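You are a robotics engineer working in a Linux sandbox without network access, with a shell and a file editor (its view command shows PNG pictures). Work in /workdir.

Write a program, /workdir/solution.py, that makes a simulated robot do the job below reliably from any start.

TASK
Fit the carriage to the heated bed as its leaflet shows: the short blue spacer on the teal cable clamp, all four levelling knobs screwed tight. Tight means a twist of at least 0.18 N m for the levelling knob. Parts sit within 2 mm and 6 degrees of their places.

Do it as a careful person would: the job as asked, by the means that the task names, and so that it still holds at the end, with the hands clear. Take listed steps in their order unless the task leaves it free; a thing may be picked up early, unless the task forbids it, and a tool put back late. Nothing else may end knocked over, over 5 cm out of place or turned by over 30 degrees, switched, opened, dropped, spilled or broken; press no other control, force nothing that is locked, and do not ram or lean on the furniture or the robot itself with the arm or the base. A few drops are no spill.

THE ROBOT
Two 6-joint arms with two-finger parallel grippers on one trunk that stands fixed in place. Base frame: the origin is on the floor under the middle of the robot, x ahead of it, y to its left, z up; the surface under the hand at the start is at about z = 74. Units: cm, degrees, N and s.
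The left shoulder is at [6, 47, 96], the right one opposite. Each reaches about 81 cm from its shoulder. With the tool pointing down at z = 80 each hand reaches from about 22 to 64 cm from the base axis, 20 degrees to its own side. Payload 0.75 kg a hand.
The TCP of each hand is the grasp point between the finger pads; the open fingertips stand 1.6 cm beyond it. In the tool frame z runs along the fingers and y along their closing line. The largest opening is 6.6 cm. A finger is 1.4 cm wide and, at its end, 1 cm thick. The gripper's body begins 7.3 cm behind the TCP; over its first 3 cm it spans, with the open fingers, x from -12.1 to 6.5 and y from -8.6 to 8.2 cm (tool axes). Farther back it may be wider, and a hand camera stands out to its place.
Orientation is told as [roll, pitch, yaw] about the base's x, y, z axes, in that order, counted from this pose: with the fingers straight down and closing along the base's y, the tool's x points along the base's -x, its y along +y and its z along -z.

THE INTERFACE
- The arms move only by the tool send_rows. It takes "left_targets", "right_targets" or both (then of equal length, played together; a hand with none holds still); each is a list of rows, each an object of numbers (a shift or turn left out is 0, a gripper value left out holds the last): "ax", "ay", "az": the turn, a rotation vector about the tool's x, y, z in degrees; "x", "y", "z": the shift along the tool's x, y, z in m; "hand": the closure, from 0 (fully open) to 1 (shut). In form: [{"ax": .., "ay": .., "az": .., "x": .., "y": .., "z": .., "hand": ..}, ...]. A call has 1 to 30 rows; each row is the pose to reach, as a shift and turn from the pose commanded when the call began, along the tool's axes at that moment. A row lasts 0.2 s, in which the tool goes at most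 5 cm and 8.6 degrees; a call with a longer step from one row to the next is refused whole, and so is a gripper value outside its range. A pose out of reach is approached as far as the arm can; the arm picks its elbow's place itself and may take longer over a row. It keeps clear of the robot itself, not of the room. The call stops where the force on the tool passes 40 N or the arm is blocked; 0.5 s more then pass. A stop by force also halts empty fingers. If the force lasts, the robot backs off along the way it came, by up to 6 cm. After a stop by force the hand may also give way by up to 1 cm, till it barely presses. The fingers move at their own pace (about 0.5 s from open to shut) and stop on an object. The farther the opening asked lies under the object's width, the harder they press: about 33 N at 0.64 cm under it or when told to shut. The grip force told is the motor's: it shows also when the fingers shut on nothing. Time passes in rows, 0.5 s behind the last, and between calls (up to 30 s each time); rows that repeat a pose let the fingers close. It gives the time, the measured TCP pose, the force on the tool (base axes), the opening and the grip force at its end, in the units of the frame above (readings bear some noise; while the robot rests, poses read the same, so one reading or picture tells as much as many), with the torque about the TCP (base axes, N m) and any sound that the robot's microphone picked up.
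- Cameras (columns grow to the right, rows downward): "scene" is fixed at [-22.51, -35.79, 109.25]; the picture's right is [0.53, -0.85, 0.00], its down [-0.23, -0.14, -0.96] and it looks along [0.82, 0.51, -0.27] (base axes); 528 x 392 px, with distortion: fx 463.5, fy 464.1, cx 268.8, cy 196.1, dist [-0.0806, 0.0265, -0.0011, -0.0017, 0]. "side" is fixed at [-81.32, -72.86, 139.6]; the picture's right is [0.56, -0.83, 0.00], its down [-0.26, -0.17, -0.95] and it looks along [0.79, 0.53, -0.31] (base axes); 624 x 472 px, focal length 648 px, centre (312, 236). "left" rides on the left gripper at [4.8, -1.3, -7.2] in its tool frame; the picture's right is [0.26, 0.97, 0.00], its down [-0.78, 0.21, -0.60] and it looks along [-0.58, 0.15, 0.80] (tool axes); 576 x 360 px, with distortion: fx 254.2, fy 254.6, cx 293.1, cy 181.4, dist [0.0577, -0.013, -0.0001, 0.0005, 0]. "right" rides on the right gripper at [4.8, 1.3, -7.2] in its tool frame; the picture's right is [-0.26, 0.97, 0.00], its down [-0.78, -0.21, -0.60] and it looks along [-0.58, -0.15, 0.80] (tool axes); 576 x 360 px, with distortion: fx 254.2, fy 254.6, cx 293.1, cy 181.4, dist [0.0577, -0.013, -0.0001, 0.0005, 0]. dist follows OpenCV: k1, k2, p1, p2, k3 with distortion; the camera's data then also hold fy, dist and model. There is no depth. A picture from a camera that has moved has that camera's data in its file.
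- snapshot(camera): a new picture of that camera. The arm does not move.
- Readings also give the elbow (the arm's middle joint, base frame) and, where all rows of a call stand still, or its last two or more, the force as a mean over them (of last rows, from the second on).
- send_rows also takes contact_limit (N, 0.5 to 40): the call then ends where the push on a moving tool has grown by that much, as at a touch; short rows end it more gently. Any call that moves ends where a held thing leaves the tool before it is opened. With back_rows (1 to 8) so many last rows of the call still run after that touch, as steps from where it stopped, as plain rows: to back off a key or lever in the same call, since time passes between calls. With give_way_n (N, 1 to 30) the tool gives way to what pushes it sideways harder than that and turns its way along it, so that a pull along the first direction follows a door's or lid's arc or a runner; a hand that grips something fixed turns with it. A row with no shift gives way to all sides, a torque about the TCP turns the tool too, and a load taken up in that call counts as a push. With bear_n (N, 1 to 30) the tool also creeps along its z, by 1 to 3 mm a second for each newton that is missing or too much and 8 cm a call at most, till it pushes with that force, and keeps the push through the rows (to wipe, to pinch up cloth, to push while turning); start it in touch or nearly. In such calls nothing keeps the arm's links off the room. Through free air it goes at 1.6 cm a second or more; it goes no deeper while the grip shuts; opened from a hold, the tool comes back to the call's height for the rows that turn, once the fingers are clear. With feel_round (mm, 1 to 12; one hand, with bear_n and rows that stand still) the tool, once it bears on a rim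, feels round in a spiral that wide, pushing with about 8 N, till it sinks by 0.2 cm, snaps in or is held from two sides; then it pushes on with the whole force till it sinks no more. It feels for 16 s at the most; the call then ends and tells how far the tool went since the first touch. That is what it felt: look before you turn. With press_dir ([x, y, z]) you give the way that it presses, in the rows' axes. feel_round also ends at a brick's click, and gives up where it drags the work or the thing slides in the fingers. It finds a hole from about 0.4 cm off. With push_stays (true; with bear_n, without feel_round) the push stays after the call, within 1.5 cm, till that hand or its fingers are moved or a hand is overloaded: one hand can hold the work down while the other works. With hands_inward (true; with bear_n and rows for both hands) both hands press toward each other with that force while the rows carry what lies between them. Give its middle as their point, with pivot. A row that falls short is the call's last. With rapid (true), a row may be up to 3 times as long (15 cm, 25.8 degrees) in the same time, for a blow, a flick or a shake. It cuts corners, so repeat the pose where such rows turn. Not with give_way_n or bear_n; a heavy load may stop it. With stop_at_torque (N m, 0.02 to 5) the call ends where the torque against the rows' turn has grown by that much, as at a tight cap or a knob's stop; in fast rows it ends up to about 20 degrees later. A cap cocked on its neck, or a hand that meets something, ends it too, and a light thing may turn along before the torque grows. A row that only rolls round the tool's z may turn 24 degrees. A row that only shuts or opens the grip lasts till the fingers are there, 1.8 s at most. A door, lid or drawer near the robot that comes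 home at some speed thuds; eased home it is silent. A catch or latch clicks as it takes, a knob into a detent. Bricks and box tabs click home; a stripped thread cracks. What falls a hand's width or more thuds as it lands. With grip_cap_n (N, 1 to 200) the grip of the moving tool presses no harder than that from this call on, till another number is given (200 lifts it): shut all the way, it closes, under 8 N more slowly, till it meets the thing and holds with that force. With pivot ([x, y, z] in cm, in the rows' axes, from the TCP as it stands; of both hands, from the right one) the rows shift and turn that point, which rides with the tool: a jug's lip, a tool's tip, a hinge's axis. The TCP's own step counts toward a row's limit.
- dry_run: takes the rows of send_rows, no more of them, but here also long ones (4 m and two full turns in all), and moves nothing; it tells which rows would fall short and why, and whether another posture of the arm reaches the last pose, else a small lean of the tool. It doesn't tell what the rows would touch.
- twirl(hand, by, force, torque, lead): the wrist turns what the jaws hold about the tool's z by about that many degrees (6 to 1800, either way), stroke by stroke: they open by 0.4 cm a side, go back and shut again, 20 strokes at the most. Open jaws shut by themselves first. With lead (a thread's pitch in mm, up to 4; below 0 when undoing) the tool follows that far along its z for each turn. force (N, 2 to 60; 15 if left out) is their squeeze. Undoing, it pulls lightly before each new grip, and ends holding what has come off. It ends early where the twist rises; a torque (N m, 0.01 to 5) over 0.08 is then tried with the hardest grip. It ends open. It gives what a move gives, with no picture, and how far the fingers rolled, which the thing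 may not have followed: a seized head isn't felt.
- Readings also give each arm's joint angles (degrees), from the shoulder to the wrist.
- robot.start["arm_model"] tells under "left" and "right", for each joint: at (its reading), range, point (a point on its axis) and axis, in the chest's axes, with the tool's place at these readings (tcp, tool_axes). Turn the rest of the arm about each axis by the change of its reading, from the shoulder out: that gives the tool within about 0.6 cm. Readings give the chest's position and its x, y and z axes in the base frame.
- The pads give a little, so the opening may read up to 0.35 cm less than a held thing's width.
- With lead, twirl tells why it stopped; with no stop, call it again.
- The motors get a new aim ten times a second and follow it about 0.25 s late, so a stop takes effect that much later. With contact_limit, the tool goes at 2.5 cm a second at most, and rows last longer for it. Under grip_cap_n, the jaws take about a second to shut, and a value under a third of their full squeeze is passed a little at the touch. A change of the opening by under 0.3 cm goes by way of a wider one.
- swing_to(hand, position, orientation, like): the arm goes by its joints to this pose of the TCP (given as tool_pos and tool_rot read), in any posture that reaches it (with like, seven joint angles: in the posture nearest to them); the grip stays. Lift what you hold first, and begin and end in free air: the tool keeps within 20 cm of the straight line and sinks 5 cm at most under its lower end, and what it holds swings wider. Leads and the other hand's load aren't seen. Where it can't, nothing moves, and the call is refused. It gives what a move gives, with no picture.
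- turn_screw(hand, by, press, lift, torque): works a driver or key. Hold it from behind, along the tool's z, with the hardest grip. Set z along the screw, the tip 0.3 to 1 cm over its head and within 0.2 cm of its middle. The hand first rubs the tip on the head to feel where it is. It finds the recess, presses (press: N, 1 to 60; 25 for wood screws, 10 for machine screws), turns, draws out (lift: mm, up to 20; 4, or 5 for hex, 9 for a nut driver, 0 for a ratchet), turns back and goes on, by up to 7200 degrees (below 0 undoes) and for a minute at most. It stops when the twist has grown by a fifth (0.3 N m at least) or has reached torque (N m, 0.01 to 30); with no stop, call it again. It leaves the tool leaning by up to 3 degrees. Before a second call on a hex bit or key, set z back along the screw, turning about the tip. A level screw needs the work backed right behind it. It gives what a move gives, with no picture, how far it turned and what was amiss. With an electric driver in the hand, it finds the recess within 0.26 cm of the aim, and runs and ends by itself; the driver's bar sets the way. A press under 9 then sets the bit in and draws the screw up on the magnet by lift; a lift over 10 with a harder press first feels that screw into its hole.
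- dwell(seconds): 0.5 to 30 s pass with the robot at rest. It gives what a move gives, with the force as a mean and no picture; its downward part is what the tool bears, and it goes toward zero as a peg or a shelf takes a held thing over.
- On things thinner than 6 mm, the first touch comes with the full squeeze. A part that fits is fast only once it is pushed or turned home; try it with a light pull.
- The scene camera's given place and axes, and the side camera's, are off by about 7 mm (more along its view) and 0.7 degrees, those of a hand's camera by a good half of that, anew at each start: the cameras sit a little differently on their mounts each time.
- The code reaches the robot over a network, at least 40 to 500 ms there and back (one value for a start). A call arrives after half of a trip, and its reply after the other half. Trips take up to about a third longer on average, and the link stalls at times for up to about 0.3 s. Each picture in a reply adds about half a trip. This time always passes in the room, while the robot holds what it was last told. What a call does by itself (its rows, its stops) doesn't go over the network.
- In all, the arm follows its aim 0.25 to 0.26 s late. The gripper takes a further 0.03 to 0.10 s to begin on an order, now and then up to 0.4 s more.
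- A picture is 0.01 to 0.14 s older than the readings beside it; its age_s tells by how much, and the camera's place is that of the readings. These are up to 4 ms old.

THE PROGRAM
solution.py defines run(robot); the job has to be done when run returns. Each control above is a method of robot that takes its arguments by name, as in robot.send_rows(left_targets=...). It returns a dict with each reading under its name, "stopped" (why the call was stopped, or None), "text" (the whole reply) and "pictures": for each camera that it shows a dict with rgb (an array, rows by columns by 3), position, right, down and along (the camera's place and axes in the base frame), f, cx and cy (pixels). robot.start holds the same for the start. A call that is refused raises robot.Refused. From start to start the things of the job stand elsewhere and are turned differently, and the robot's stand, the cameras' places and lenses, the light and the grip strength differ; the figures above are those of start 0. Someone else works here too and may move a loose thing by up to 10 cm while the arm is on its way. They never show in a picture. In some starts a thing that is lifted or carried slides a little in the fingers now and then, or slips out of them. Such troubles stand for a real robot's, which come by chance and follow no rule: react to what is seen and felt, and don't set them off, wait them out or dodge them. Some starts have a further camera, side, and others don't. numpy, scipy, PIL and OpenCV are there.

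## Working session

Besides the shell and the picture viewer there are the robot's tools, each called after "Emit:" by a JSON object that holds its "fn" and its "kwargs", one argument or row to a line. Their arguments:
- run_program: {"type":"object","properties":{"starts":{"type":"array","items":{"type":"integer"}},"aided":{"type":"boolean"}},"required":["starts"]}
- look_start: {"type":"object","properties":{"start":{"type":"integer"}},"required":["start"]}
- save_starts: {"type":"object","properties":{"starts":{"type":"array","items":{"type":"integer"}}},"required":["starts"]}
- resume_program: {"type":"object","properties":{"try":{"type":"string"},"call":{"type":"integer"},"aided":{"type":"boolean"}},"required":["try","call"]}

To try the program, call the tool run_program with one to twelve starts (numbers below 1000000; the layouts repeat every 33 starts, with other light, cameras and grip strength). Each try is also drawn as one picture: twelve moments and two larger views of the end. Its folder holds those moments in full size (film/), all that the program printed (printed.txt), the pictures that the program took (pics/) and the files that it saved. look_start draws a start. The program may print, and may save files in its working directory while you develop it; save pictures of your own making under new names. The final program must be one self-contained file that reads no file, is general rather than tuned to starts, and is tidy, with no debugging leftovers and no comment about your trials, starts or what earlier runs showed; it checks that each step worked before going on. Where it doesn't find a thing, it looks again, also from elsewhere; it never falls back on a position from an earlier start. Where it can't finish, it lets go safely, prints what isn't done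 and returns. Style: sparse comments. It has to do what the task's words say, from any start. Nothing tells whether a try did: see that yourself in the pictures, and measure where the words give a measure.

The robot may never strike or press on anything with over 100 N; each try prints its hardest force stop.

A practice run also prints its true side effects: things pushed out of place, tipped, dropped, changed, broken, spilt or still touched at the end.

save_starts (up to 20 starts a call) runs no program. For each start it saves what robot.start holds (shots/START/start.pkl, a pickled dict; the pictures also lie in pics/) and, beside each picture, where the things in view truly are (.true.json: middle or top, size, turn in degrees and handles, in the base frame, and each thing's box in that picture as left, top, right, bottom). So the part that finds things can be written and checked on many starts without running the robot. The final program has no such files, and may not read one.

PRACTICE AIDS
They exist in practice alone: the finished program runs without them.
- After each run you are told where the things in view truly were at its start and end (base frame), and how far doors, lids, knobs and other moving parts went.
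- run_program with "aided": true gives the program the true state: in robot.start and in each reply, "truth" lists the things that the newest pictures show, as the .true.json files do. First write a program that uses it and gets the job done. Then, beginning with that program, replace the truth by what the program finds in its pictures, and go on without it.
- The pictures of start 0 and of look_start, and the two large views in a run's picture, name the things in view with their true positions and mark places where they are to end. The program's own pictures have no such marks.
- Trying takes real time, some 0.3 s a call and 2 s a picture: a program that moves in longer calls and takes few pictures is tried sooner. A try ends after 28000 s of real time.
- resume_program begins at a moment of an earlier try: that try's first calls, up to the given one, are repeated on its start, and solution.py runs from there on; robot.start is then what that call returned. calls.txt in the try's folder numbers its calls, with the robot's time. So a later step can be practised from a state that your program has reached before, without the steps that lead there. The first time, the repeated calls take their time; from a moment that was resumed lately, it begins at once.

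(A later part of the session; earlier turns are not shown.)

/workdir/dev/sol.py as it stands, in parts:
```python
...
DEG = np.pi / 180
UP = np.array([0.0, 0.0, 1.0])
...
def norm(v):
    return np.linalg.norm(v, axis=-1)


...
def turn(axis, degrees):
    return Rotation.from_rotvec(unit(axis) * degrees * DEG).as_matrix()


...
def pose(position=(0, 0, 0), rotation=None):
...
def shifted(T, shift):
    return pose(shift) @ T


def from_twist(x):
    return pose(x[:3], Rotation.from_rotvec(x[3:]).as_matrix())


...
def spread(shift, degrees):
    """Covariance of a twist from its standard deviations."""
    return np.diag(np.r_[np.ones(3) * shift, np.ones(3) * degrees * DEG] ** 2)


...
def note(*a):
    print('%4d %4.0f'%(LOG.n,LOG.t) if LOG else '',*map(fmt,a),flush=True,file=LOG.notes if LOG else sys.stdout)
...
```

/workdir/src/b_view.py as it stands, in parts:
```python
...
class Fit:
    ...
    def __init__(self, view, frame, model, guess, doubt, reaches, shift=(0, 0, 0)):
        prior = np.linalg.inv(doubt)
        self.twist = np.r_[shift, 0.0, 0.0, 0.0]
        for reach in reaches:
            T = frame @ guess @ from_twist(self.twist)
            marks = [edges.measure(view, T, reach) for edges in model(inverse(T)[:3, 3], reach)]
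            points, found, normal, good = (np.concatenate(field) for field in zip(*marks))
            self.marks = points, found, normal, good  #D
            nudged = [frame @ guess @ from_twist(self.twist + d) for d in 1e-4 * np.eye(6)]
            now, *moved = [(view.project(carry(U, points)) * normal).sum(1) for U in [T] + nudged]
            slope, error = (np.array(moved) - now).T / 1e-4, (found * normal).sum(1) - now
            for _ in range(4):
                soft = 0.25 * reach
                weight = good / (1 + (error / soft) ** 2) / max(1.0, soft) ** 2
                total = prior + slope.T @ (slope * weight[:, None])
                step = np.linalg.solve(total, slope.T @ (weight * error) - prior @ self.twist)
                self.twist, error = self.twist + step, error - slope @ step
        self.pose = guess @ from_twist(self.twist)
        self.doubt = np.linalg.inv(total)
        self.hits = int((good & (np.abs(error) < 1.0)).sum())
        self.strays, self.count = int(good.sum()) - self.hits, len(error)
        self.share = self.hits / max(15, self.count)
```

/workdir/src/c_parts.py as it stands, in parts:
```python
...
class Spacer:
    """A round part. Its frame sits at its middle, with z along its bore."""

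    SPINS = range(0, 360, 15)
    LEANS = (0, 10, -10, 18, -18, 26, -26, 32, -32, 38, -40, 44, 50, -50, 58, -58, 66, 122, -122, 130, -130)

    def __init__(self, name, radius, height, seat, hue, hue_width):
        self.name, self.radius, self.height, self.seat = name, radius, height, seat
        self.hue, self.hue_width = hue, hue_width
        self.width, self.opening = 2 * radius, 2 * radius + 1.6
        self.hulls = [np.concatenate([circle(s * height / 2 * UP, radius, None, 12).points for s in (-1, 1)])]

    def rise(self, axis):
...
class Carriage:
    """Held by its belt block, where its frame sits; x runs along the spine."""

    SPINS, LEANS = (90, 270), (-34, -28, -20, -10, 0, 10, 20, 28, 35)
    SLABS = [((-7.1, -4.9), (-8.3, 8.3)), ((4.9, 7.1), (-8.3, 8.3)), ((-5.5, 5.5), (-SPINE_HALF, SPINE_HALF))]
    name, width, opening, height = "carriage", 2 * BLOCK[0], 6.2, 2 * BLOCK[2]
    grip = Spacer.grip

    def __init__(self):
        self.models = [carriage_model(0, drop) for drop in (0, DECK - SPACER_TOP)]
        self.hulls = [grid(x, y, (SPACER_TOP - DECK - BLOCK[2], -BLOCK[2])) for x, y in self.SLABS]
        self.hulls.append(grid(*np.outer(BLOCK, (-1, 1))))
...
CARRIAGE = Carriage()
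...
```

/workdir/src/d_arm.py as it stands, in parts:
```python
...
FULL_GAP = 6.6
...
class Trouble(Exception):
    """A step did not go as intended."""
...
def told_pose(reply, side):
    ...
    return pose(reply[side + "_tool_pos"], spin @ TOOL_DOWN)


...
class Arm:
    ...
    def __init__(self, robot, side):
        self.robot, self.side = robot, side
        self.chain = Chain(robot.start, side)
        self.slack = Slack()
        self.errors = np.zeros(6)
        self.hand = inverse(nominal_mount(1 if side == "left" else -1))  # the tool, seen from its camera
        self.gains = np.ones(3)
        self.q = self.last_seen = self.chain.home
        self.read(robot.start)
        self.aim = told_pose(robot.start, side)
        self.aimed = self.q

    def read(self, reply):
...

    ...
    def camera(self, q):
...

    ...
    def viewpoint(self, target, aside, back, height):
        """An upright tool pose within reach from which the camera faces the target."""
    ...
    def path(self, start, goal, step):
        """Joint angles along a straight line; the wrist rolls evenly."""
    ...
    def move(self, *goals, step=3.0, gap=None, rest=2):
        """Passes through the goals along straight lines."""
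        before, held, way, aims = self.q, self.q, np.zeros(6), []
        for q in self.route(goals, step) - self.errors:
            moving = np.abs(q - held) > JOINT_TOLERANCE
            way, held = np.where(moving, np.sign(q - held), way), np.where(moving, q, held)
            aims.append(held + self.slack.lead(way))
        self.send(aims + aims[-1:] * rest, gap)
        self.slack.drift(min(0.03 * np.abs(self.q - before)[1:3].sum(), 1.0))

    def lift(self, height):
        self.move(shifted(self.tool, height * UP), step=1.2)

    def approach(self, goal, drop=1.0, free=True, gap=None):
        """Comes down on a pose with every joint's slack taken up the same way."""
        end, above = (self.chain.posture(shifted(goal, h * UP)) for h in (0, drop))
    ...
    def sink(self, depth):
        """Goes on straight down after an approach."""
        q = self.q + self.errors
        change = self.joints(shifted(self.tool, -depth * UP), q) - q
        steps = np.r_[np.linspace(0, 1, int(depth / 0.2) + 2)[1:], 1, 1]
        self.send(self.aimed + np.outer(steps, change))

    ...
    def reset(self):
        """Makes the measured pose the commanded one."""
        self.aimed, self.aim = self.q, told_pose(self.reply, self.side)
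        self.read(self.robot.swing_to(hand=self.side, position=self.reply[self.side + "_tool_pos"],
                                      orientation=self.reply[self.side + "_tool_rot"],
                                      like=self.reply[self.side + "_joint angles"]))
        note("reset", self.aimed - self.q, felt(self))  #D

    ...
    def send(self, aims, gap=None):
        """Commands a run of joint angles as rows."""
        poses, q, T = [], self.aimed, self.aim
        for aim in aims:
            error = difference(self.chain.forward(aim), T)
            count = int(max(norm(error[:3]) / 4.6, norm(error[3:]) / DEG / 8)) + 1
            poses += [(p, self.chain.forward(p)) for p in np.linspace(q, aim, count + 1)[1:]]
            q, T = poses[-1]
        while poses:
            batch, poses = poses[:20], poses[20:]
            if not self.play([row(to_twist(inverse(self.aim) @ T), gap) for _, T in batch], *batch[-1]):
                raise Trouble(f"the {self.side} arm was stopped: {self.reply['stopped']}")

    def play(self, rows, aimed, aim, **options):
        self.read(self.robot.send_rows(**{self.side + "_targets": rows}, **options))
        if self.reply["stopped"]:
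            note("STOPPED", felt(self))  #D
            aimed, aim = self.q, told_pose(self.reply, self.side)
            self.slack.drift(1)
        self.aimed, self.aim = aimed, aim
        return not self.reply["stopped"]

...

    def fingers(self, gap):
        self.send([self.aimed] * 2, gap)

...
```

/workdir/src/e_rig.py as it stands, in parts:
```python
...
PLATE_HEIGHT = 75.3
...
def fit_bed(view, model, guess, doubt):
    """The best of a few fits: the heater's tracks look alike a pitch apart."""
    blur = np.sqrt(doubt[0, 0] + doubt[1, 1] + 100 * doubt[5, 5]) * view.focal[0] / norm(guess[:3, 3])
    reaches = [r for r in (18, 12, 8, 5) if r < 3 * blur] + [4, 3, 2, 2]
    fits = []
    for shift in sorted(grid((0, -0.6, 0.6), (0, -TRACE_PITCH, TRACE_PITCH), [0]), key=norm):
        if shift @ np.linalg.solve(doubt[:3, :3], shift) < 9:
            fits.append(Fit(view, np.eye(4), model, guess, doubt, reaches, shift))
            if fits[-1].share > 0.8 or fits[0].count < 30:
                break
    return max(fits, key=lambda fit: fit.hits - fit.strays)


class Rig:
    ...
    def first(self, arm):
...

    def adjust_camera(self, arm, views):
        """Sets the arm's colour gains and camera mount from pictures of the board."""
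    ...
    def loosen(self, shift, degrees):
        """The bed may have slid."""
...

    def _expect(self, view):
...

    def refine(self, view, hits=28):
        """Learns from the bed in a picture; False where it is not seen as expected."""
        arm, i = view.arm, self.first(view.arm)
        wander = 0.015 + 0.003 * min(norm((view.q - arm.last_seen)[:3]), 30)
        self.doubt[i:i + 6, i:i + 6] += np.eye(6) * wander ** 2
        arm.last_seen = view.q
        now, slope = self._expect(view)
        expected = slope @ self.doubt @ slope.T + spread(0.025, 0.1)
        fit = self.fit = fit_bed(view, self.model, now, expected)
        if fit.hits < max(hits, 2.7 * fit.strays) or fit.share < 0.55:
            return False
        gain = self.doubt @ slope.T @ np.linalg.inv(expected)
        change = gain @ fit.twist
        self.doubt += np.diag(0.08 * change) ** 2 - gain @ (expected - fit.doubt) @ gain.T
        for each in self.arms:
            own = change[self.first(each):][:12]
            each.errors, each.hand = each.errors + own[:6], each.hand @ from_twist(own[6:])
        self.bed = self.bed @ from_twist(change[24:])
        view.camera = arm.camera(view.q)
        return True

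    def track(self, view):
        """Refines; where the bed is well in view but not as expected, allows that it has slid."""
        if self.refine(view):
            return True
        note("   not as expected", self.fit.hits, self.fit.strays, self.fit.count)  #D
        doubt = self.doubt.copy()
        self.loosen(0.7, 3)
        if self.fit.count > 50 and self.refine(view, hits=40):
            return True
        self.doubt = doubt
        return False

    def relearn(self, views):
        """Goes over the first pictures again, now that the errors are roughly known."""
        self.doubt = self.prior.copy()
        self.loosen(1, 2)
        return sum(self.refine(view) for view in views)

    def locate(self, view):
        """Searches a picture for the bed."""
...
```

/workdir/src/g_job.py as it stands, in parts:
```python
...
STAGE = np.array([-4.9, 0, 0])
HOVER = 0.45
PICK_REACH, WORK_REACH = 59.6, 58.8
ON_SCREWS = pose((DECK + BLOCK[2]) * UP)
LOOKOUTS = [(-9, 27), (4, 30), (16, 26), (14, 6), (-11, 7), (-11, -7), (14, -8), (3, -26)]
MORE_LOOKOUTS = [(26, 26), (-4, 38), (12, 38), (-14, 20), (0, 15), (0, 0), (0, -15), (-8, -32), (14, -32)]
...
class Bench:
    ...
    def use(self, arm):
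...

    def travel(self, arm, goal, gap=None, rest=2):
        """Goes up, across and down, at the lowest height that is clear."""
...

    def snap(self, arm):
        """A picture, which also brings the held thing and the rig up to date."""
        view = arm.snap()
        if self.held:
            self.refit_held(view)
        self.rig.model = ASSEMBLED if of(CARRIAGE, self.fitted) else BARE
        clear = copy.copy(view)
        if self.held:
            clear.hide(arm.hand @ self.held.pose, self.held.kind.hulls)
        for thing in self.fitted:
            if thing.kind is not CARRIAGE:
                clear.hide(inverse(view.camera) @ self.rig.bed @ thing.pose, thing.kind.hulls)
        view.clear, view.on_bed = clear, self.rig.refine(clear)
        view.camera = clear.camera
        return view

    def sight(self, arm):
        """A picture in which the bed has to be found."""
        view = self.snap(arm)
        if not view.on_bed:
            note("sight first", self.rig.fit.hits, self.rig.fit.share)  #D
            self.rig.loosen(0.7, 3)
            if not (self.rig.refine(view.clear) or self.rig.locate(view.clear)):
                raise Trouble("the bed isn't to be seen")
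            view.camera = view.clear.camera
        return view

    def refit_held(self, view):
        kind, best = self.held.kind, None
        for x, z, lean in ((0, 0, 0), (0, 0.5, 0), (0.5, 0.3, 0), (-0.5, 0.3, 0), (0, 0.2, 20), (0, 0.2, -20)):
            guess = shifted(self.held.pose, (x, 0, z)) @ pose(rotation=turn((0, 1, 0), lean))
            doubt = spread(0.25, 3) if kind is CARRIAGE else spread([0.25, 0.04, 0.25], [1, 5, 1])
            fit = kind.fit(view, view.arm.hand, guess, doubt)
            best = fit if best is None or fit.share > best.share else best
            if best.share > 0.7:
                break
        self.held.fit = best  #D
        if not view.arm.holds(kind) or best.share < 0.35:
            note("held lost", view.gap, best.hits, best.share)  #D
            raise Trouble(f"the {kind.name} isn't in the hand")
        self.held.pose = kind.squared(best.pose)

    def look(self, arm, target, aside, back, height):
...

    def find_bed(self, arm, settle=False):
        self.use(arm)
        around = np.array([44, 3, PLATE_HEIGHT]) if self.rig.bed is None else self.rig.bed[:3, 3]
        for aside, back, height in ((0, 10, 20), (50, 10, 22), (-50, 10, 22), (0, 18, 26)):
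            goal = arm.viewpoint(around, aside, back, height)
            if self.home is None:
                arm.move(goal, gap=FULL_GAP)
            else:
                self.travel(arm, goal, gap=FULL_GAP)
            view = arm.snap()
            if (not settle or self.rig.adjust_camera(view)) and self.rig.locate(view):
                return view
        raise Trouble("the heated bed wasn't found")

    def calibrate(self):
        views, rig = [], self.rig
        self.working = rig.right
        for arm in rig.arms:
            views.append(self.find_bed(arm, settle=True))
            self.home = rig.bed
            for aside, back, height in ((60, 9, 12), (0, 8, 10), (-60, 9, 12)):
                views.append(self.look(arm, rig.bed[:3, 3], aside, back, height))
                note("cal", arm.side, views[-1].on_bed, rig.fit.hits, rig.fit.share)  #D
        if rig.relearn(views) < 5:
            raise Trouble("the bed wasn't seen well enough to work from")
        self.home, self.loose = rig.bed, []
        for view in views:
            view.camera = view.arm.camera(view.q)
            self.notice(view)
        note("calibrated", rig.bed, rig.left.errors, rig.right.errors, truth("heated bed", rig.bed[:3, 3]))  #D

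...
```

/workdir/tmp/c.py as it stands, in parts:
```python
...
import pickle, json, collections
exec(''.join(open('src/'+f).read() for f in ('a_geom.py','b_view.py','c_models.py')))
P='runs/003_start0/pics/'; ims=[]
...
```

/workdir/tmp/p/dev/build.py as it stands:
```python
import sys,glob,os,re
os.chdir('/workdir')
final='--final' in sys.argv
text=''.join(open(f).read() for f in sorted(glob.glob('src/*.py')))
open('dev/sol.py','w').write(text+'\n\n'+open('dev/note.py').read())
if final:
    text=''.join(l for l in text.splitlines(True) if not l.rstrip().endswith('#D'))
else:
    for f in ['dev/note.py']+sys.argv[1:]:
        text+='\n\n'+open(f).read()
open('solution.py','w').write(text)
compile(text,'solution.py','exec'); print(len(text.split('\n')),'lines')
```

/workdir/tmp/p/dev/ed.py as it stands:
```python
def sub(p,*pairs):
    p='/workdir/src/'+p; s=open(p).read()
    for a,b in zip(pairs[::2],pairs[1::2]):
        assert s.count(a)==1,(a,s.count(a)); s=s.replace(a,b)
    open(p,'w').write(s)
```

```bash
cd /workdir && python3 - <<'E'
import sys,re; sys.path.insert(0,'dev')
from ed import sub
s=open('src/e_rig.py').read()
a=s.index('    def refine(self'); b=s.index('    def relearn(self')
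s=s[:a]+'''    def refine(self, view, hits=28):
        """Learns from the bed in a picture; False where it is not seen as expected."""
        arm, i = view.arm, self.first(view.arm)
        wander = 0.015 + 0.003 * min(norm((view.q - arm.last_seen)[:3]), 30)
        self.doubt[i:i + 6, i:i + 6] += np.eye(6) * wander ** 2
        arm.last_seen = view.q
        now, slope = self._expect(view)
        doubt, jolted = self.doubt, self.doubt.copy()
        jolted[i:i + 6, i:i + 6] += np.eye(6) * 0.15 ** 2
        jolted[24:, 24:] += spread([0.7, 0.7, 0], [0, 0, 3])
        expected, wider = (slope @ d @ slope.T + spread(0.025, 0.1) for d in (doubt, jolted))
        fit = fit_bed(view, self.model, now, expected)
        if fit.count > 50 and (fit.share < 0.55 or fit.strays > 0.1 * fit.hits):
            other = fit_bed(view, self.model, now, wider)
            note("   wider", fit.hits, fit.strays, fit.count, "->", other.hits, other.strays, other.count, other.twist * np.repeat([1, 1 / DEG], 3))  #D
            if other.merit > max(35, 1.15 * fit.merit):
                fit, doubt, expected = other, jolted, wider
        self.fit = fit  #D
        if fit.hits < max(hits, 2.7 * fit.strays) or fit.share < 0.55:
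            return False
        gain = doubt @ slope.T @ np.linalg.inv(expected)
        change = gain @ fit.twist
        self.doubt = doubt + np.diag(0.08 * change) ** 2 - gain @ (expected - fit.doubt) @ gain.T
        for each in self.arms:
            own = change[self.first(each):][:12]
            each.errors, each.hand = each.errors + own[:6], each.hand @ from_twist(own[6:])
        self.bed = self.bed @ from_twist(change[24:])
        view.camera = arm.camera(view.q)
        return True

'''+s[b:]
open('src/e_rig.py','w').write(s)
sub('e_rig.py','key=lambda fit: fit.hits - fit.strays','key=lambda fit: fit.merit')
sub('b_view.py','''        self.share = self.hits / max(15, self.count)
''','''        self.share, self.merit = self.hits / max(15, self.count), self.hits - self.strays
''')
sub('d_arm.py','''        self.aim = told_pose(robot.start, side)
        self.aimed = self.q
''','''        self.aim, self.aimed = told_pose(robot.start, side), self.q
        self.unsure = True  # the commanded pose is known only roughly
''','''        """Passes through the goals along straight lines."""
''','''        """Passes through the goals along straight lines."""
''','''        self.move(shifted(self.tool, height * UP), step=1.2)
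''','''        self.move(shifted(self.tool, height * UP), step=1.2)
        if self.unsure:
            self.reset()
''','''        self.aimed, self.aim = self.q, told_pose(self.reply, self.side)
        self.read(self.robot.swing_to(''','''        self.aimed, self.aim, self.unsure = self.q, told_pose(self.reply, self.side), False
        self.read(self.robot.swing_to(''','''                raise Trouble(f"the {self.side} arm was stopped: {self.reply['stopped']}")
''','''                raise Trouble(f"the {self.side} arm was stopped: {self.reply['stopped']}")
            if np.abs(self.aimed - self.q)[:5].max() > 9:
                self.reset()
                raise Trouble(f"the {self.side} arm didn't follow")
''','''            aimed, aim = self.q, told_pose(self.reply, self.side)
''','''            aimed, aim, self.unsure = self.q, told_pose(self.reply, self.side), True
''','''    def fingers(self, gap):''','''    def rest(self):
        self.read(self.robot.dwell(seconds=0.5))

    def fingers(self, gap):''','''        steps = np.r_[np.linspace(0, 1, int(depth / 0.2) + 2)[1:], 1, 1]''','''        steps = np.r_[np.linspace(0, 1, int(depth / 0.2) + 2)[1:], np.ones(4)]''')

sub('g_job.py','''        """A picture in which the bed has to be found."""
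        view = self.snap(arm)
        if not view.on_bed:
            note("sight first", self.rig.fit.hits, self.rig.fit.share)  #D
            self.rig.loosen(0.7, 3)
            if not (self.rig.refine(view.clear) or self.rig.locate(view.clear)):
                raise Trouble("the bed isn't to be seen")
            view.camera = view.clear.camera
        return view
''','''        """Whether the bed is seen from here; tries again in case the arm was still settling."""
        if self.snap(arm).on_bed:
            return True
        note("sight first", self.rig.fit.hits, self.rig.fit.strays, self.rig.fit.count)  #D
        arm.rest()
        return self.snap(arm).on_bed
''','''        view.clear, view.on_bed = clear, self.rig.refine(clear)
''','''        view.on_bed = self.rig.refine(clear) or search and self.rig.locate(clear)
''','''    def snap(self, arm):
''','''    def snap(self, arm, search=False):
''','''        kind, best = self.held.kind, None
        for x, z, lean in ((0, 0, 0), (0, 0.5, 0), (0.5, 0.3, 0), (-0.5, 0.3, 0), (0, 0.2, 20), (0, 0.2, -20)):
            guess = shifted(self.held.pose, (x, 0, z)) @ pose(rotation=turn((0, 1, 0), lean))
            doubt = spread(0.25, 3) if kind is CARRIAGE else spread([0.25, 0.04, 0.25], [1, 5, 1])
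            fit = kind.fit(view, view.arm.hand, guess, doubt)
            best = fit if best is None or fit.share > best.share else best
            if best.share > 0.7:
                break
''','''        kind, best = self.held.kind, None
        for x, z, lean in ((0, 0, 0), (0, 0.5, 0), (0.5, 0.3, 0), (-0.5, 0.3, 0), (0, 0.2, 20), (0, 0.2, -20)):
            guess = pose(self.held.place * (1, 0, 1) + (x, 0, z), turn((0, 1, 0), lean) @ self.held.pose[:3, :3])
            fit = kind.fit(view, view.arm.hand, guess, kind.PLAY)
            best = fit if best is None or fit.share > best.share else best
            if best.share > 0.78:
                break
''')
sub('c_parts.py','''    SPINS = range(0, 360, 15)
''','''    PLAY = spread([0.25, 0.04, 0.25], [1, 5, 1])  # between the pads
    SPINS = range(0, 360, 15)
''','''    SPINS, LEANS = (90, 270),''','''    PLAY = spread([0.06, 0.25, 0.25], [4, 1, 1])
    SPINS, LEANS = (90, 270),''')
s=open('src/g_job.py').read()
a=s.index('    def find_bed(self'); b=s.index('        if rig.relearn(views)')
s=s[:a]+'''    def find_bed(self, arm):
        self.use(arm)
        for aside, back, height in ((0, 9, 14),) + OVERVIEWS:
            self.travel(arm, arm.viewpoint(self.rig.bed[:3, 3], aside, back, height))
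            if self.snap(arm, search=True).on_bed:
                return
        raise Trouble("the heated bed was lost from sight")

    def first_views(self, arm):
        """Pictures from high over the table, till they show the fingers and the bed."""
        views, adjusted = [], False
        for aside, back, height in OVERVIEWS:
            arm.move(arm.viewpoint(TABLE_MIDDLE, aside, back, height), gap=FULL_GAP)
            views.append(arm.snap())
            adjusted = adjusted or len(views) > 2 and self.rig.adjust_camera(arm, views)
            if adjusted and any(self.rig.locate(view) for view in views):
                return views
        raise Trouble("the heated bed wasn't found")

    def calibrate(self):
        views, rig = [], self.rig
        for arm in rig.arms:
            arm.reset()
        self.working = rig.right
        for arm in rig.arms:
            self.use(arm)
            views += self.first_views(arm)
            self.home = rig.bed
            for aside, back, height in ((-60, 9, 12), (0, 8, 10), (60, 9, 12)):
                views.append(self.look(arm, rig.bed[:3, 3], aside, back, height))
                note("cal", arm.side, views[-1].on_bed, rig.fit.hits, rig.fit.share)  #D
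'''+s[b:]
s=s.replace('if rig.relearn(views) < 5:','if rig.relearn(views) < 7:').replace('''HOVER = 0.45
''','''HOVER = 0.45
TABLE_MIDDLE = np.array([44, 3, PLATE_HEIGHT])
OVERVIEWS = ((50, 10, 21), (0, 10, 20), (-50, 10, 21), (0, 18, 26), (-90, 12, 24), (90, 12, 24))
''')
open('src/g_job.py','w').write(s)
E
python3 dev/build.py dev/main.py
```

```text
1944 lines
```

```bash
cd /workdir && wc -l src/*.py dev/*.py && cat src/h_job.py
```

```text
   106 src/a_geom.py
   188 src/b_view.py
   130 src/c_models.py
   257 src/c_parts.py
   288 src/d_arm.py
   148 src/e_rig.py
    88 src/f_room.py
   259 src/g_job.py
   403 src/h_job.py
    64 dev/ana.py
    12 dev/build.py
    34 dev/common.py
     5 dev/ed.py
    31 dev/exp1.py
    10 dev/exp10.py
    32 dev/exp2.py
    25 dev/exp3.py
    41 dev/exp4.py
    21 dev/exp5.py
    40 dev/exp6.py
    48 dev/exp7.py
    10 dev/exp8.py
    12 dev/exp9.py
    34 dev/exp_seek.py
    38 dev/fits.py
    42 dev/lib0.py
    30 dev/log.py
    10 dev/main.py
    15 dev/mont.py
    62 dev/note.py
    23 dev/reg.py
    43 dev/replay.py
    15 dev/rerun.py
  1931 dev/sol.py
  4495 total


# ---------------------------------------------------------------- the job

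PITCH, KNOB_CAUGHT = 0.07, 2.64
FREE_RUN = (KNOB_CAUGHT - DECK) / PITCH * 360 - 600  # degrees that a knob surely spins freely
ROLL_LIMIT = 163
AMPLE_TWIST = 0.42  # as read, with the wrist's friction


def seated(kind, screw):
    return Thing(kind, pose(SCREWS[screw] + (kind.seat + kind.height / 2) * UP))


class Job(Bench):

    # ---- planning

    def stage(self):
        return STAGE + DECK * UP * len(of(CARRIAGE, self.fitted))

    def stance(self, arm, kind, held, foot, drop, reach, blocks):
        """Cost and bed-frame pose of the best way to stand a held part on a point of the bed."""
        places = np.array([ON_SCREWS @ pose(rotation=turn(UP, a)) for a in (0, 180)]
                          if kind is CARRIAGE else stances(kind, held, foot))
        tools = self.rig.bed @ places @ inverse(held)
        eyes = (places @ inverse(held) @ inverse(arm.hand))[:, :3, 3]
        costs = strain(arm, tools, reach) + norm(eyes[:, :2]) / 4 + 8 * ramp(eyes[:, 2] - places[:, 2, 3], 7, 3) ** 2
        costs += (kind is KNOB and drop > 0) * 3 * ramp(wrist_roll(arm, tools), 0, -120)
        costs += squeeze(clearance(shifted(tools, -drop * UP), gripper_points(kind.opening), blocks))
        k = cheapest(arm, tools, costs)
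        return (np.inf, None) if k is None else (costs[k], places[k])

    def destination(self, arm, kind, held, screws, blocks=()):
        """Cost, pose and screw for a held part; the screw is None where it has to be set down first."""
        if kind is CARRIAGE:
            return *self.stance(arm, kind, held, None, 0, WORK_REACH, blocks), 0
        lean = lean_of(held)
        cost, place = self.stance(arm, kind, held, self.stage(), 0, PICK_REACH, blocks)
        options = [(cost / 2 + 14 + max(-32 - lean, lean - 42, 0) / 3, place, None)]
        if kind is KNOB and abs(lean) < 6 and abs(held[0, 3]) < 0.3:
            held = pose(held[:3, 3], TOOL_DOWN)
        elif kind is KNOB or not -33 < lean < 36:
            screws = []
        for screw in screws:
            tip = SCREWS[screw] + SCREW_TOP * UP
            options.append((*self.stance(arm, kind, held, tip, SCREW_TOP - kind.seat, WORK_REACH, blocks), screw))
        return min(options, key=lambda option: option[0])

    def plan(self, thing, screws):
        """Cost, arm and in-hand pose of the best way to pick a thing up."""
        kind, blocks = thing.kind, self.blocks(but=thing)
        tools, leans = grasps(thing)
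        tools[:, 2, 3] -= self.height_error(thing, blocks)
        room = squeeze(clearance(tools, gripper_points(kind.opening), blocks)) + 1.5 * (np.arange(len(tools)) % 2)
        tools[:, 2, 3] += self.height_error(thing, blocks)
        best = (np.inf, None, None)
        for arm in self.rig.arms:
            costs = strain(arm, tools, PICK_REACH) + room + 2 * (arm is not self.working)
            for lean in sorted(set(leans), key=lambda lean: costs[leans == lean].min()):
                k = cheapest(arm, tools, np.where((leans == lean) & (costs < best[0]), costs, np.inf))
                if k is not None:
                    held = inverse(tools[k]) @ thing.pose
                    cost = costs[k] + self.destination(arm, kind, kind.squared(held), screws)[0]
                    best = min(best, (cost, arm, held), key=lambda option: option[0])
        return best

    def height_error(self, thing, blocks):
        """How far a thing that lies flat seems to be above what bears it."""
        if thing.kind is CARRIAGE or 0.1 < thing.pose[2, 2] < 0.99:
            return 0
        foot = pose(thing.place - thing.kind.rise(thing.pose[:3, 2]) * UP)
        return np.clip(clearance(foot[None], np.zeros((1, 3)), blocks)[0] / 3, -1, 1)

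    def choose(self, kind, screws):
        for lookouts in (LOOKOUTS, MORE_LOOKOUTS):
            if not of(kind, self.loose):
                self.mirages = []
                self.survey(lookouts, kind)
        options = []
        for thing in of(kind, self.loose):
            cost, arm, _ = self.plan(thing, screws)
            x, y, _ = carry(inverse(self.home), thing.place)
            options.append((min(cost, 60) + 40 * (x > 21.5) + np.hypot(x + 8, y + 3) / 6, arm, thing))
        if not options:
            raise Trouble(f"no {kind.name} was found")
        _, arm, thing = min(options, key=lambda option: option[0])
        return arm or self.nearer(thing.place), thing

    # ---- handling

    def pick(self, arm, thing, held):
        kind = thing.kind
        self.use(arm)
        self.travel(arm, shifted(thing.pose @ inverse(held), 4.5 * UP), gap=kind.opening, rest=0)
        arm.approach(shifted(thing.pose @ inverse(held), 2.4 * UP))
        view = self.snap(arm)
        fit = kind.fit(view, inverse(view.camera), thing.pose, spread([0.4, 0.4, 0.25], 2))
        note("hover", kind.name, fit.pose[:3, 3] - thing.place, fit.hits, fit.share, "lean", lean_of(held), arm.side)  #D
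        if fit.share < 0.45:
            thing.range = 20
            self.notice(view)
            raise Trouble(f"the {kind.name} is no longer there")
        thing.pose = fit.pose if kind is CARRIAGE else pose(fit.pose[:3, 3], thing.pose[:3, :3])
        goal = thing.pose @ inverse(held)
        for _ in range(3):
            miss = arm.approach(goal, 2.4, free=False)[:3]
            note("at", miss @ goal[:3, :3], felt(arm))  #D
            if (np.abs(miss @ goal[:3, :3]) < (0.17, 0.35, 0.25)).all():
                break
            arm.slack.learn(APPROACH_WAY, arm.aimed - arm.q, APPROACH_WAY * (miss[2] < 0.1))
        held = inverse(arm.tool) @ thing.pose
        held[1, 3] = 0
        arm.fingers(0)
        if not arm.holds(kind):
            raise Trouble(f"the {kind.name} wasn't caught ({arm.gap:.2f} cm)")
        self.loose.remove(thing)
        self.held, self.origin = Thing(kind, kind.squared(held)), (thing, arm.tool)
        arm.lift(4)
        self.snap(arm)
        note("picked", held, self.held.pose, self.held.fit.hits, self.held.fit.share, felt(arm))  #D

    def fetch(self, kind, screws):
        """Gets a part into a hand that can fit it: the arm, the part's pose there, and its screw."""
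        arm, thing = self.choose(kind, screws)
        for _ in range(4):
            self.inspect(arm, thing)
            cost, arm, held = self.plan(thing, screws)
            note("plan", kind.name, float(cost), arm and arm.side, held)  #D
            if arm is None:
                raise Trouble(f"there is no way to take hold of a {kind.name}")
            self.pick(arm, thing, held)
            cost, place, screw = self.destination(arm, kind, self.held.pose, screws, self.blocks())
            note("destination", float(cost), place, screw)  #D
            if place is None:
                raise Trouble(f"the {kind.name} can't be brought to the bed")
            if screw is not None:
                return arm, place, screw
            thing = self.set_down(arm, place)
            arm = self.plan(thing, screws)[1] or arm
        raise Trouble(f"no good hold on a {kind.name} was found")

    def tool_for(self, place):
        held = self.held.pose
        if self.held.kind is KNOB and abs(lean_of(held)) < 6:
            held = pose(held[:3, 3], TOOL_DOWN)
        return self.rig.bed @ place @ inverse(held)

    def offset(self, arm, place):
        """How far the held thing is from a place: sideways, at the worst of its holes, and upward."""
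        holes = SCREWS if self.held.kind is CARRIAGE else -self.held.kind.height / 2 * UP[None]
        miss = carry(inverse(self.rig.bed) @ arm.tool @ self.held.pose, holes) - carry(place, holes)
        note("   offset", miss.mean(0), norm(miss[:, :2]).max(), miss[:, 2] if len(miss) > 1 else "", "held", self.held.pose[:3, 3], lean_of(self.held.pose), self.held.fit.hits, self.held.fit.share, "bed", self.rig.fit.hits, self.rig.fit.share, "F", np.array(arm.reply[arm.side + "_contact_force"]), truth(self.held.kind.name, arm.tool[:3, 3]), truth("heated bed", arm.tool[:3, 3]))  #D
        return norm(miss[:, :2]).max(), miss[:, 2]

    def bring(self, arm, place):
        self.travel(arm, shifted(self.tool_for(place), 2.0 * UP))
        self.sight(arm)

    def align(self, arm, place, tolerance):
        """Holds the thing just over a place; gives its height there."""
        for attempt in range(6):
            arm.approach(shifted(self.tool_for(place), HOVER * UP))
            self.sight(arm)
            aside, above = self.offset(arm, place)
            if aside < tolerance + 0.03 * attempt and np.abs(above - HOVER).max() < 0.3:
                return above.mean()
        raise Trouble(f"the {self.held.kind.name} couldn't be brought over its place")

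    def let_go(self, arm):
        arm.ease()
        arm.fingers(min(arm.gap + 1.6, FULL_GAP))
        self.held = None
        arm.lift(3.5)

    def set_down(self, arm, place):
        thing = Thing(self.held.kind, pose(carry(self.rig.bed, place[:3, 3])))
        self.bring(arm, place)
        arm.sink(self.align(arm, place, 0.3) + 0.1)
        self.rig.loosen(0.05, 0.3)
        self.loose.append(thing)
        self.let_go(arm)
        return thing

    def put_back(self, arm):
        thing, tool = self.origin
        arm.lift(2.5)
        self.travel(arm, shifted(tool, 3.4 * UP))
        arm.approach(tool, 2.4, free=False)
        self.loose.append(thing)
        self.let_go(arm)

    def gone_on(self, arm, place, depth):
        self.rig.loosen(0.1, 0.5)
        self.sight(arm)
        aside, above = self.offset(arm, place)
        return above.max() < -depth and aside < 0.35

    def lower(self, arm, place, push, depth):
        """Brings the held thing down over the screws' tips till it has gone on by `depth`."""
        self.bring(arm, place)
        for _ in range(3):
            arm.sink(self.align(arm, place, 0.1) + push)
            if self.gone_on(arm, place, depth):
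                return
            arm.seek()
            if self.gone_on(arm, place, depth):
                return
            arm.lift(1.5)
        raise Trouble(f"the {self.held.kind.name} didn't go on")

    def shows(self, view, part):
        """Whether a picture shows a part in its seat."""
        fit = part.kind.fit(view, inverse(view.camera) @ self.rig.bed, part.pose, spread(0.2, 2))
        miss = fit.pose[:3, 3] - part.place
        note("confirm", view.on_bed, part.kind.name, miss, between(fit.pose[:3, 2], UP), fit.hits, fit.share, truth(part.kind.name, carry(self.rig.bed, part.place)), truth("heated bed", miss))  #D
        miss[2] -= 0 if part.tight else np.clip(miss[2], 0, KNOB_CAUGHT - DECK)
        return view.on_bed and fit.share > 0.45 and norm(miss) < 0.3 and between(fit.pose[:3, 2], UP) < 5

    def confirm(self, arm):
        """Lists the part that was being fitted as fitted, if a picture shows it so."""
        part, self.pending = self.pending, None
        self.rig.loosen(0.1, 0.5)
        self.fitted.append(part)
        views = (self.look(arm, carry(self.rig.bed, part.place), aside, 6, 9) for aside in (0, 50, -50))
        if not (self.shows(self.snap(arm), part) or any(self.shows(view, part) for view in views)):
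            self.fitted.remove(part)
        return part in self.fitted

    def free_screws(self, *kinds):
        taken = [t.place for t in self.fitted if t.kind in kinds]
        return [k for k, screw in enumerate(SCREWS) if all(norm((place - screw)[:2]) > 1 for place in taken)]

    # ---- the leaflet's steps

    def fit_spacer(self, kind):
        screws = [k for k in self.free_screws(TALL, SHORT) if (k == 0) == (kind is SHORT)]
        arm, place, screw = self.fetch(kind, screws)
        self.pending = seated(kind, screw)
        self.lower(arm, place, 0.8, 0.4)

    def fit_carriage(self, kind):
        arm, seat, _ = self.fetch(kind, [])
        self.pending = Thing(kind, seat)
        self.lower(arm, shifted(seat, (SCREW_TOP - SPACER_TOP) * UP), 0.95, 0.5)

    def fit_knob(self, kind):
        slack = [t for t in of(KNOB, self.fitted) if not t.tight]
        if slack:
            arm, turned = self.retake(slack[0]), FREE_RUN
        else:
            arm, place, screw = self.fetch(kind, self.within_reach(self.free_screws(KNOB)))
            self.pending, turned = seated(kind, screw), 0
            self.lower(arm, place, 0.55, 0.12)
        self.origin = None
        self.tighten(arm, carry(self.rig.bed, self.pending.place), turned)
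        self.pending.tight = True

    def retake(self, knob):
        """Grips a knob that is on its screw already."""
        self.within_reach([norm(SCREWS - knob.place).argmin()])
        arm = self.nearer(carry(self.rig.bed, knob.place))
        self.look(arm, carry(self.rig.bed, knob.place), 0, 6, 9)
        place = carry(self.rig.bed, knob.place) + 1.5 * UP
        goal = upright(place, arm.bearing(place))
        self.travel(arm, shifted(goal, 3.4 * UP), gap=KNOB.opening)
        arm.approach(goal, 2.4, free=False)
        arm.fingers(0)
        self.fitted.remove(knob)
        self.pending = knob
        return arm

    def tighten(self, arm, seat, turned):
        """Screws the held knob down, stroke by stroke, till it resists."""
        arm.ease()
        while turned < 2 * FREE_RUN + 1200:
            start, late = arm.q[5], turned + arm.q[5] + ROLL_LIMIT > FREE_RUN
            ended = not arm.roll(arm.aimed[5] + ROLL_LIMIT, 12 if late else 23.5, 0.45 * late, stop_at_torque=0.13)
            turned += start - arm.q[5]
            note("stroke", float(turned), arm.twist, arm.tool[:3, 3] - seat, felt(arm), truth("knob", arm.tool[:3, 3]), truth("heated bed", arm.tool[:3, 3]))  #D
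            if ended and self.firm(arm):
                return
            if arm.q[5] < 25 - ROLL_LIMIT:
                arm.ease(seat + (1.25 + max(0, KNOB_CAUGHT - DECK - turned * PITCH / 360)) * UP)
                arm.roll(arm.aimed[5] - ROLL_LIMIT, gap=KNOB.width + 0.9)
            if not arm.holds(KNOB):
                raise Trouble("the knob left the fingers")
        raise Trouble("a knob didn't get tight")

    def firm(self, arm):
        """Turns on in small steps, pressing the bed down; True once the twist is ample."""
        arm.ease()
        arm.roll(0, press=0.5)
        for _ in range(10):
            if arm.aimed[5] < -ROLL_LIMIT - 3 or not arm.roll(5) or not arm.holds(KNOB):
                break
            note("firm", arm.twist, arm.q[5], arm.aimed[5], felt(arm), truth("knob", arm.tool[:3, 3]), truth("heated bed", arm.tool[:3, 3]))  #D
            if arm.twist > AMPLE_TWIST:
                return True
        arm.ease()
        return False

    # ---- shifting the bed

    def served(self, shifts, screws):
        """For each shift of the bed, which screws one upright hand can reach, along with the stage."""
        def reaches(arm, point, limit):
            return arm.chain.stretch(upright(carry(self.rig.bed, point + 4.5 * UP), 0) + moves) < limit

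        moves = np.zeros((len(shifts), 4, 4))
        moves[:, :3, 3] = shifts
        borne = [carry(inverse(self.home), carry(self.rig.bed, SCREWS[k]) + shifts)[:, 0] > -13 for k in screws]
        return np.transpose([on & np.any([reaches(arm, SCREWS[k], WORK_REACH - 0.4) & reaches(arm, STAGE, PICK_REACH - 0.7)
                                          for arm in self.rig.arms], 0) for k, on in zip(screws, borne)])

    def within_reach(self, screws):
        """The screws whose knobs can be fitted now; slides the bed where there are none."""
        for _ in range(3):
            now = self.served(np.zeros((1, 3)), screws)[0]
            if now.any():
                return [k for k, served in zip(screws, now) if served]
            places = carry(self.home, grid(np.arange(-11.5, 1, 0.5), np.arange(-9, 4.1, 0.5), [0]))
            shifts = (places - self.rig.bed[:3, 3]) * (1, 1, 0)
            doubt = grid((-0.9, 0.9), (-0.9, 0.9), [0])
            count = np.all([self.served(shifts + d, screws) for d in doubt], 0).sum(1)
            costs = norm(shifts) - 30 * (count > 0) - 3 * count
            for thing in self.loose:
                costs += 8 * (np.abs(thing.place - places)[:, :2].max(1) < PLATE_HALF + 2.3)
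            self.slide(shifted(self.rig.bed, shifts[costs.argmin()]))
        raise Trouble("a screw is out of reach")

    def slide(self, goal):
        """Slides the bed over the board by the carriage's belt block."""
        carriage = of(CARRIAGE, self.fitted)[0]
        tools = grasps(Thing(CARRIAGE, self.rig.bed @ carriage.pose))[0][::2]
        ends = goal @ inverse(self.rig.bed) @ tools
        room = squeeze(clearance(tools, gripper_points(CARRIAGE.opening), self.blocks(but=carriage)))
        options = []
        for arm in self.rig.arms:
            costs = strain(arm, tools, PICK_REACH - 0.5) + strain(arm, ends, PICK_REACH - 0.5) + room
            k = cheapest(arm, tools, costs)
            if k is not None:
                options.append((costs[k], arm, inverse(self.rig.bed) @ tools[k]))
        if not options:
            raise Trouble("the bed can't be shifted")
        _, arm, grasp = min(options, key=lambda option: option[0])
        note("slide", goal[:3, 3] - self.rig.bed[:3, 3], arm.side, grasp)  #D
        self.use(arm)
        self.travel(arm, shifted(self.rig.bed @ grasp, 3.5 * UP), gap=CARRIAGE.opening)
        self.sight(arm)
        arm.approach(self.rig.bed @ grasp, 2.4, free=False)
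        arm.fingers(0)
        if not arm.holds(CARRIAGE):
            raise Trouble("the belt block wasn't caught")
        grasp = inverse(self.rig.bed) @ arm.tool
        arm.move(goal @ grasp, step=0.5)
        moved = arm.tool @ inverse(grasp)
        self.rig.bed = pose((*moved[:2, 3], goal[2, 3]), turn(UP, heading(moved[:, 0]) - heading(goal[:, 0])) @ goal[:3, :3])
        self.rig.loosen(0.4, 2)
        arm.ease()
        arm.fingers(CARRIAGE.opening)
        arm.lift(4)
        self.sight(arm)
        note("slid", self.rig.bed[:3, 3] - goal[:3, 3], truth("heated bed", goal[:3, 3]))  #D

    # ---- the whole

    def recover(self):
        """Frees the hand after a mishap and takes stock of the bed."""
        arm = self.working
        if self.held and self.origin and arm.holds(self.held.kind):
            self.put_back(arm)
        else:
            self.let_go(arm)
        self.rig.loosen(0.3, 1)
        if not self.look(arm, self.rig.bed[:3, 3], 0, 9, 13).on_bed:
            self.find_bed(arm)
        if self.pending:
            self.confirm(arm)

    def work(self):
        steps = ((TALL, self.fit_spacer), (SHORT, self.fit_spacer),
                 (CARRIAGE, self.fit_carriage), (KNOB, self.fit_knob))
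        for kind, step in steps:
            mishaps = 0
            while sum(t.tight for t in of(kind, self.fitted)) < COUNTS[kind]:
                checkpoint(self, kind.name)  #D
                try:
                    step(kind)
                    self.let_go(self.working)
                    if not self.confirm(self.working):
                        raise Trouble(f"a {kind.name} isn't in its place")
                    mishaps = 0
                except Trouble as trouble:
                    note("TROUBLE", trouble)  #D
                    mishaps += 1
                    if mishaps > 5:
                        raise
                    self.recover()
        away = difference(self.rig.bed, self.home)
        if norm(away[:2]) > 2.5 or abs(away[5]) > 12 * DEG:
            self.slide(self.home)
        self.park(self.working)
```

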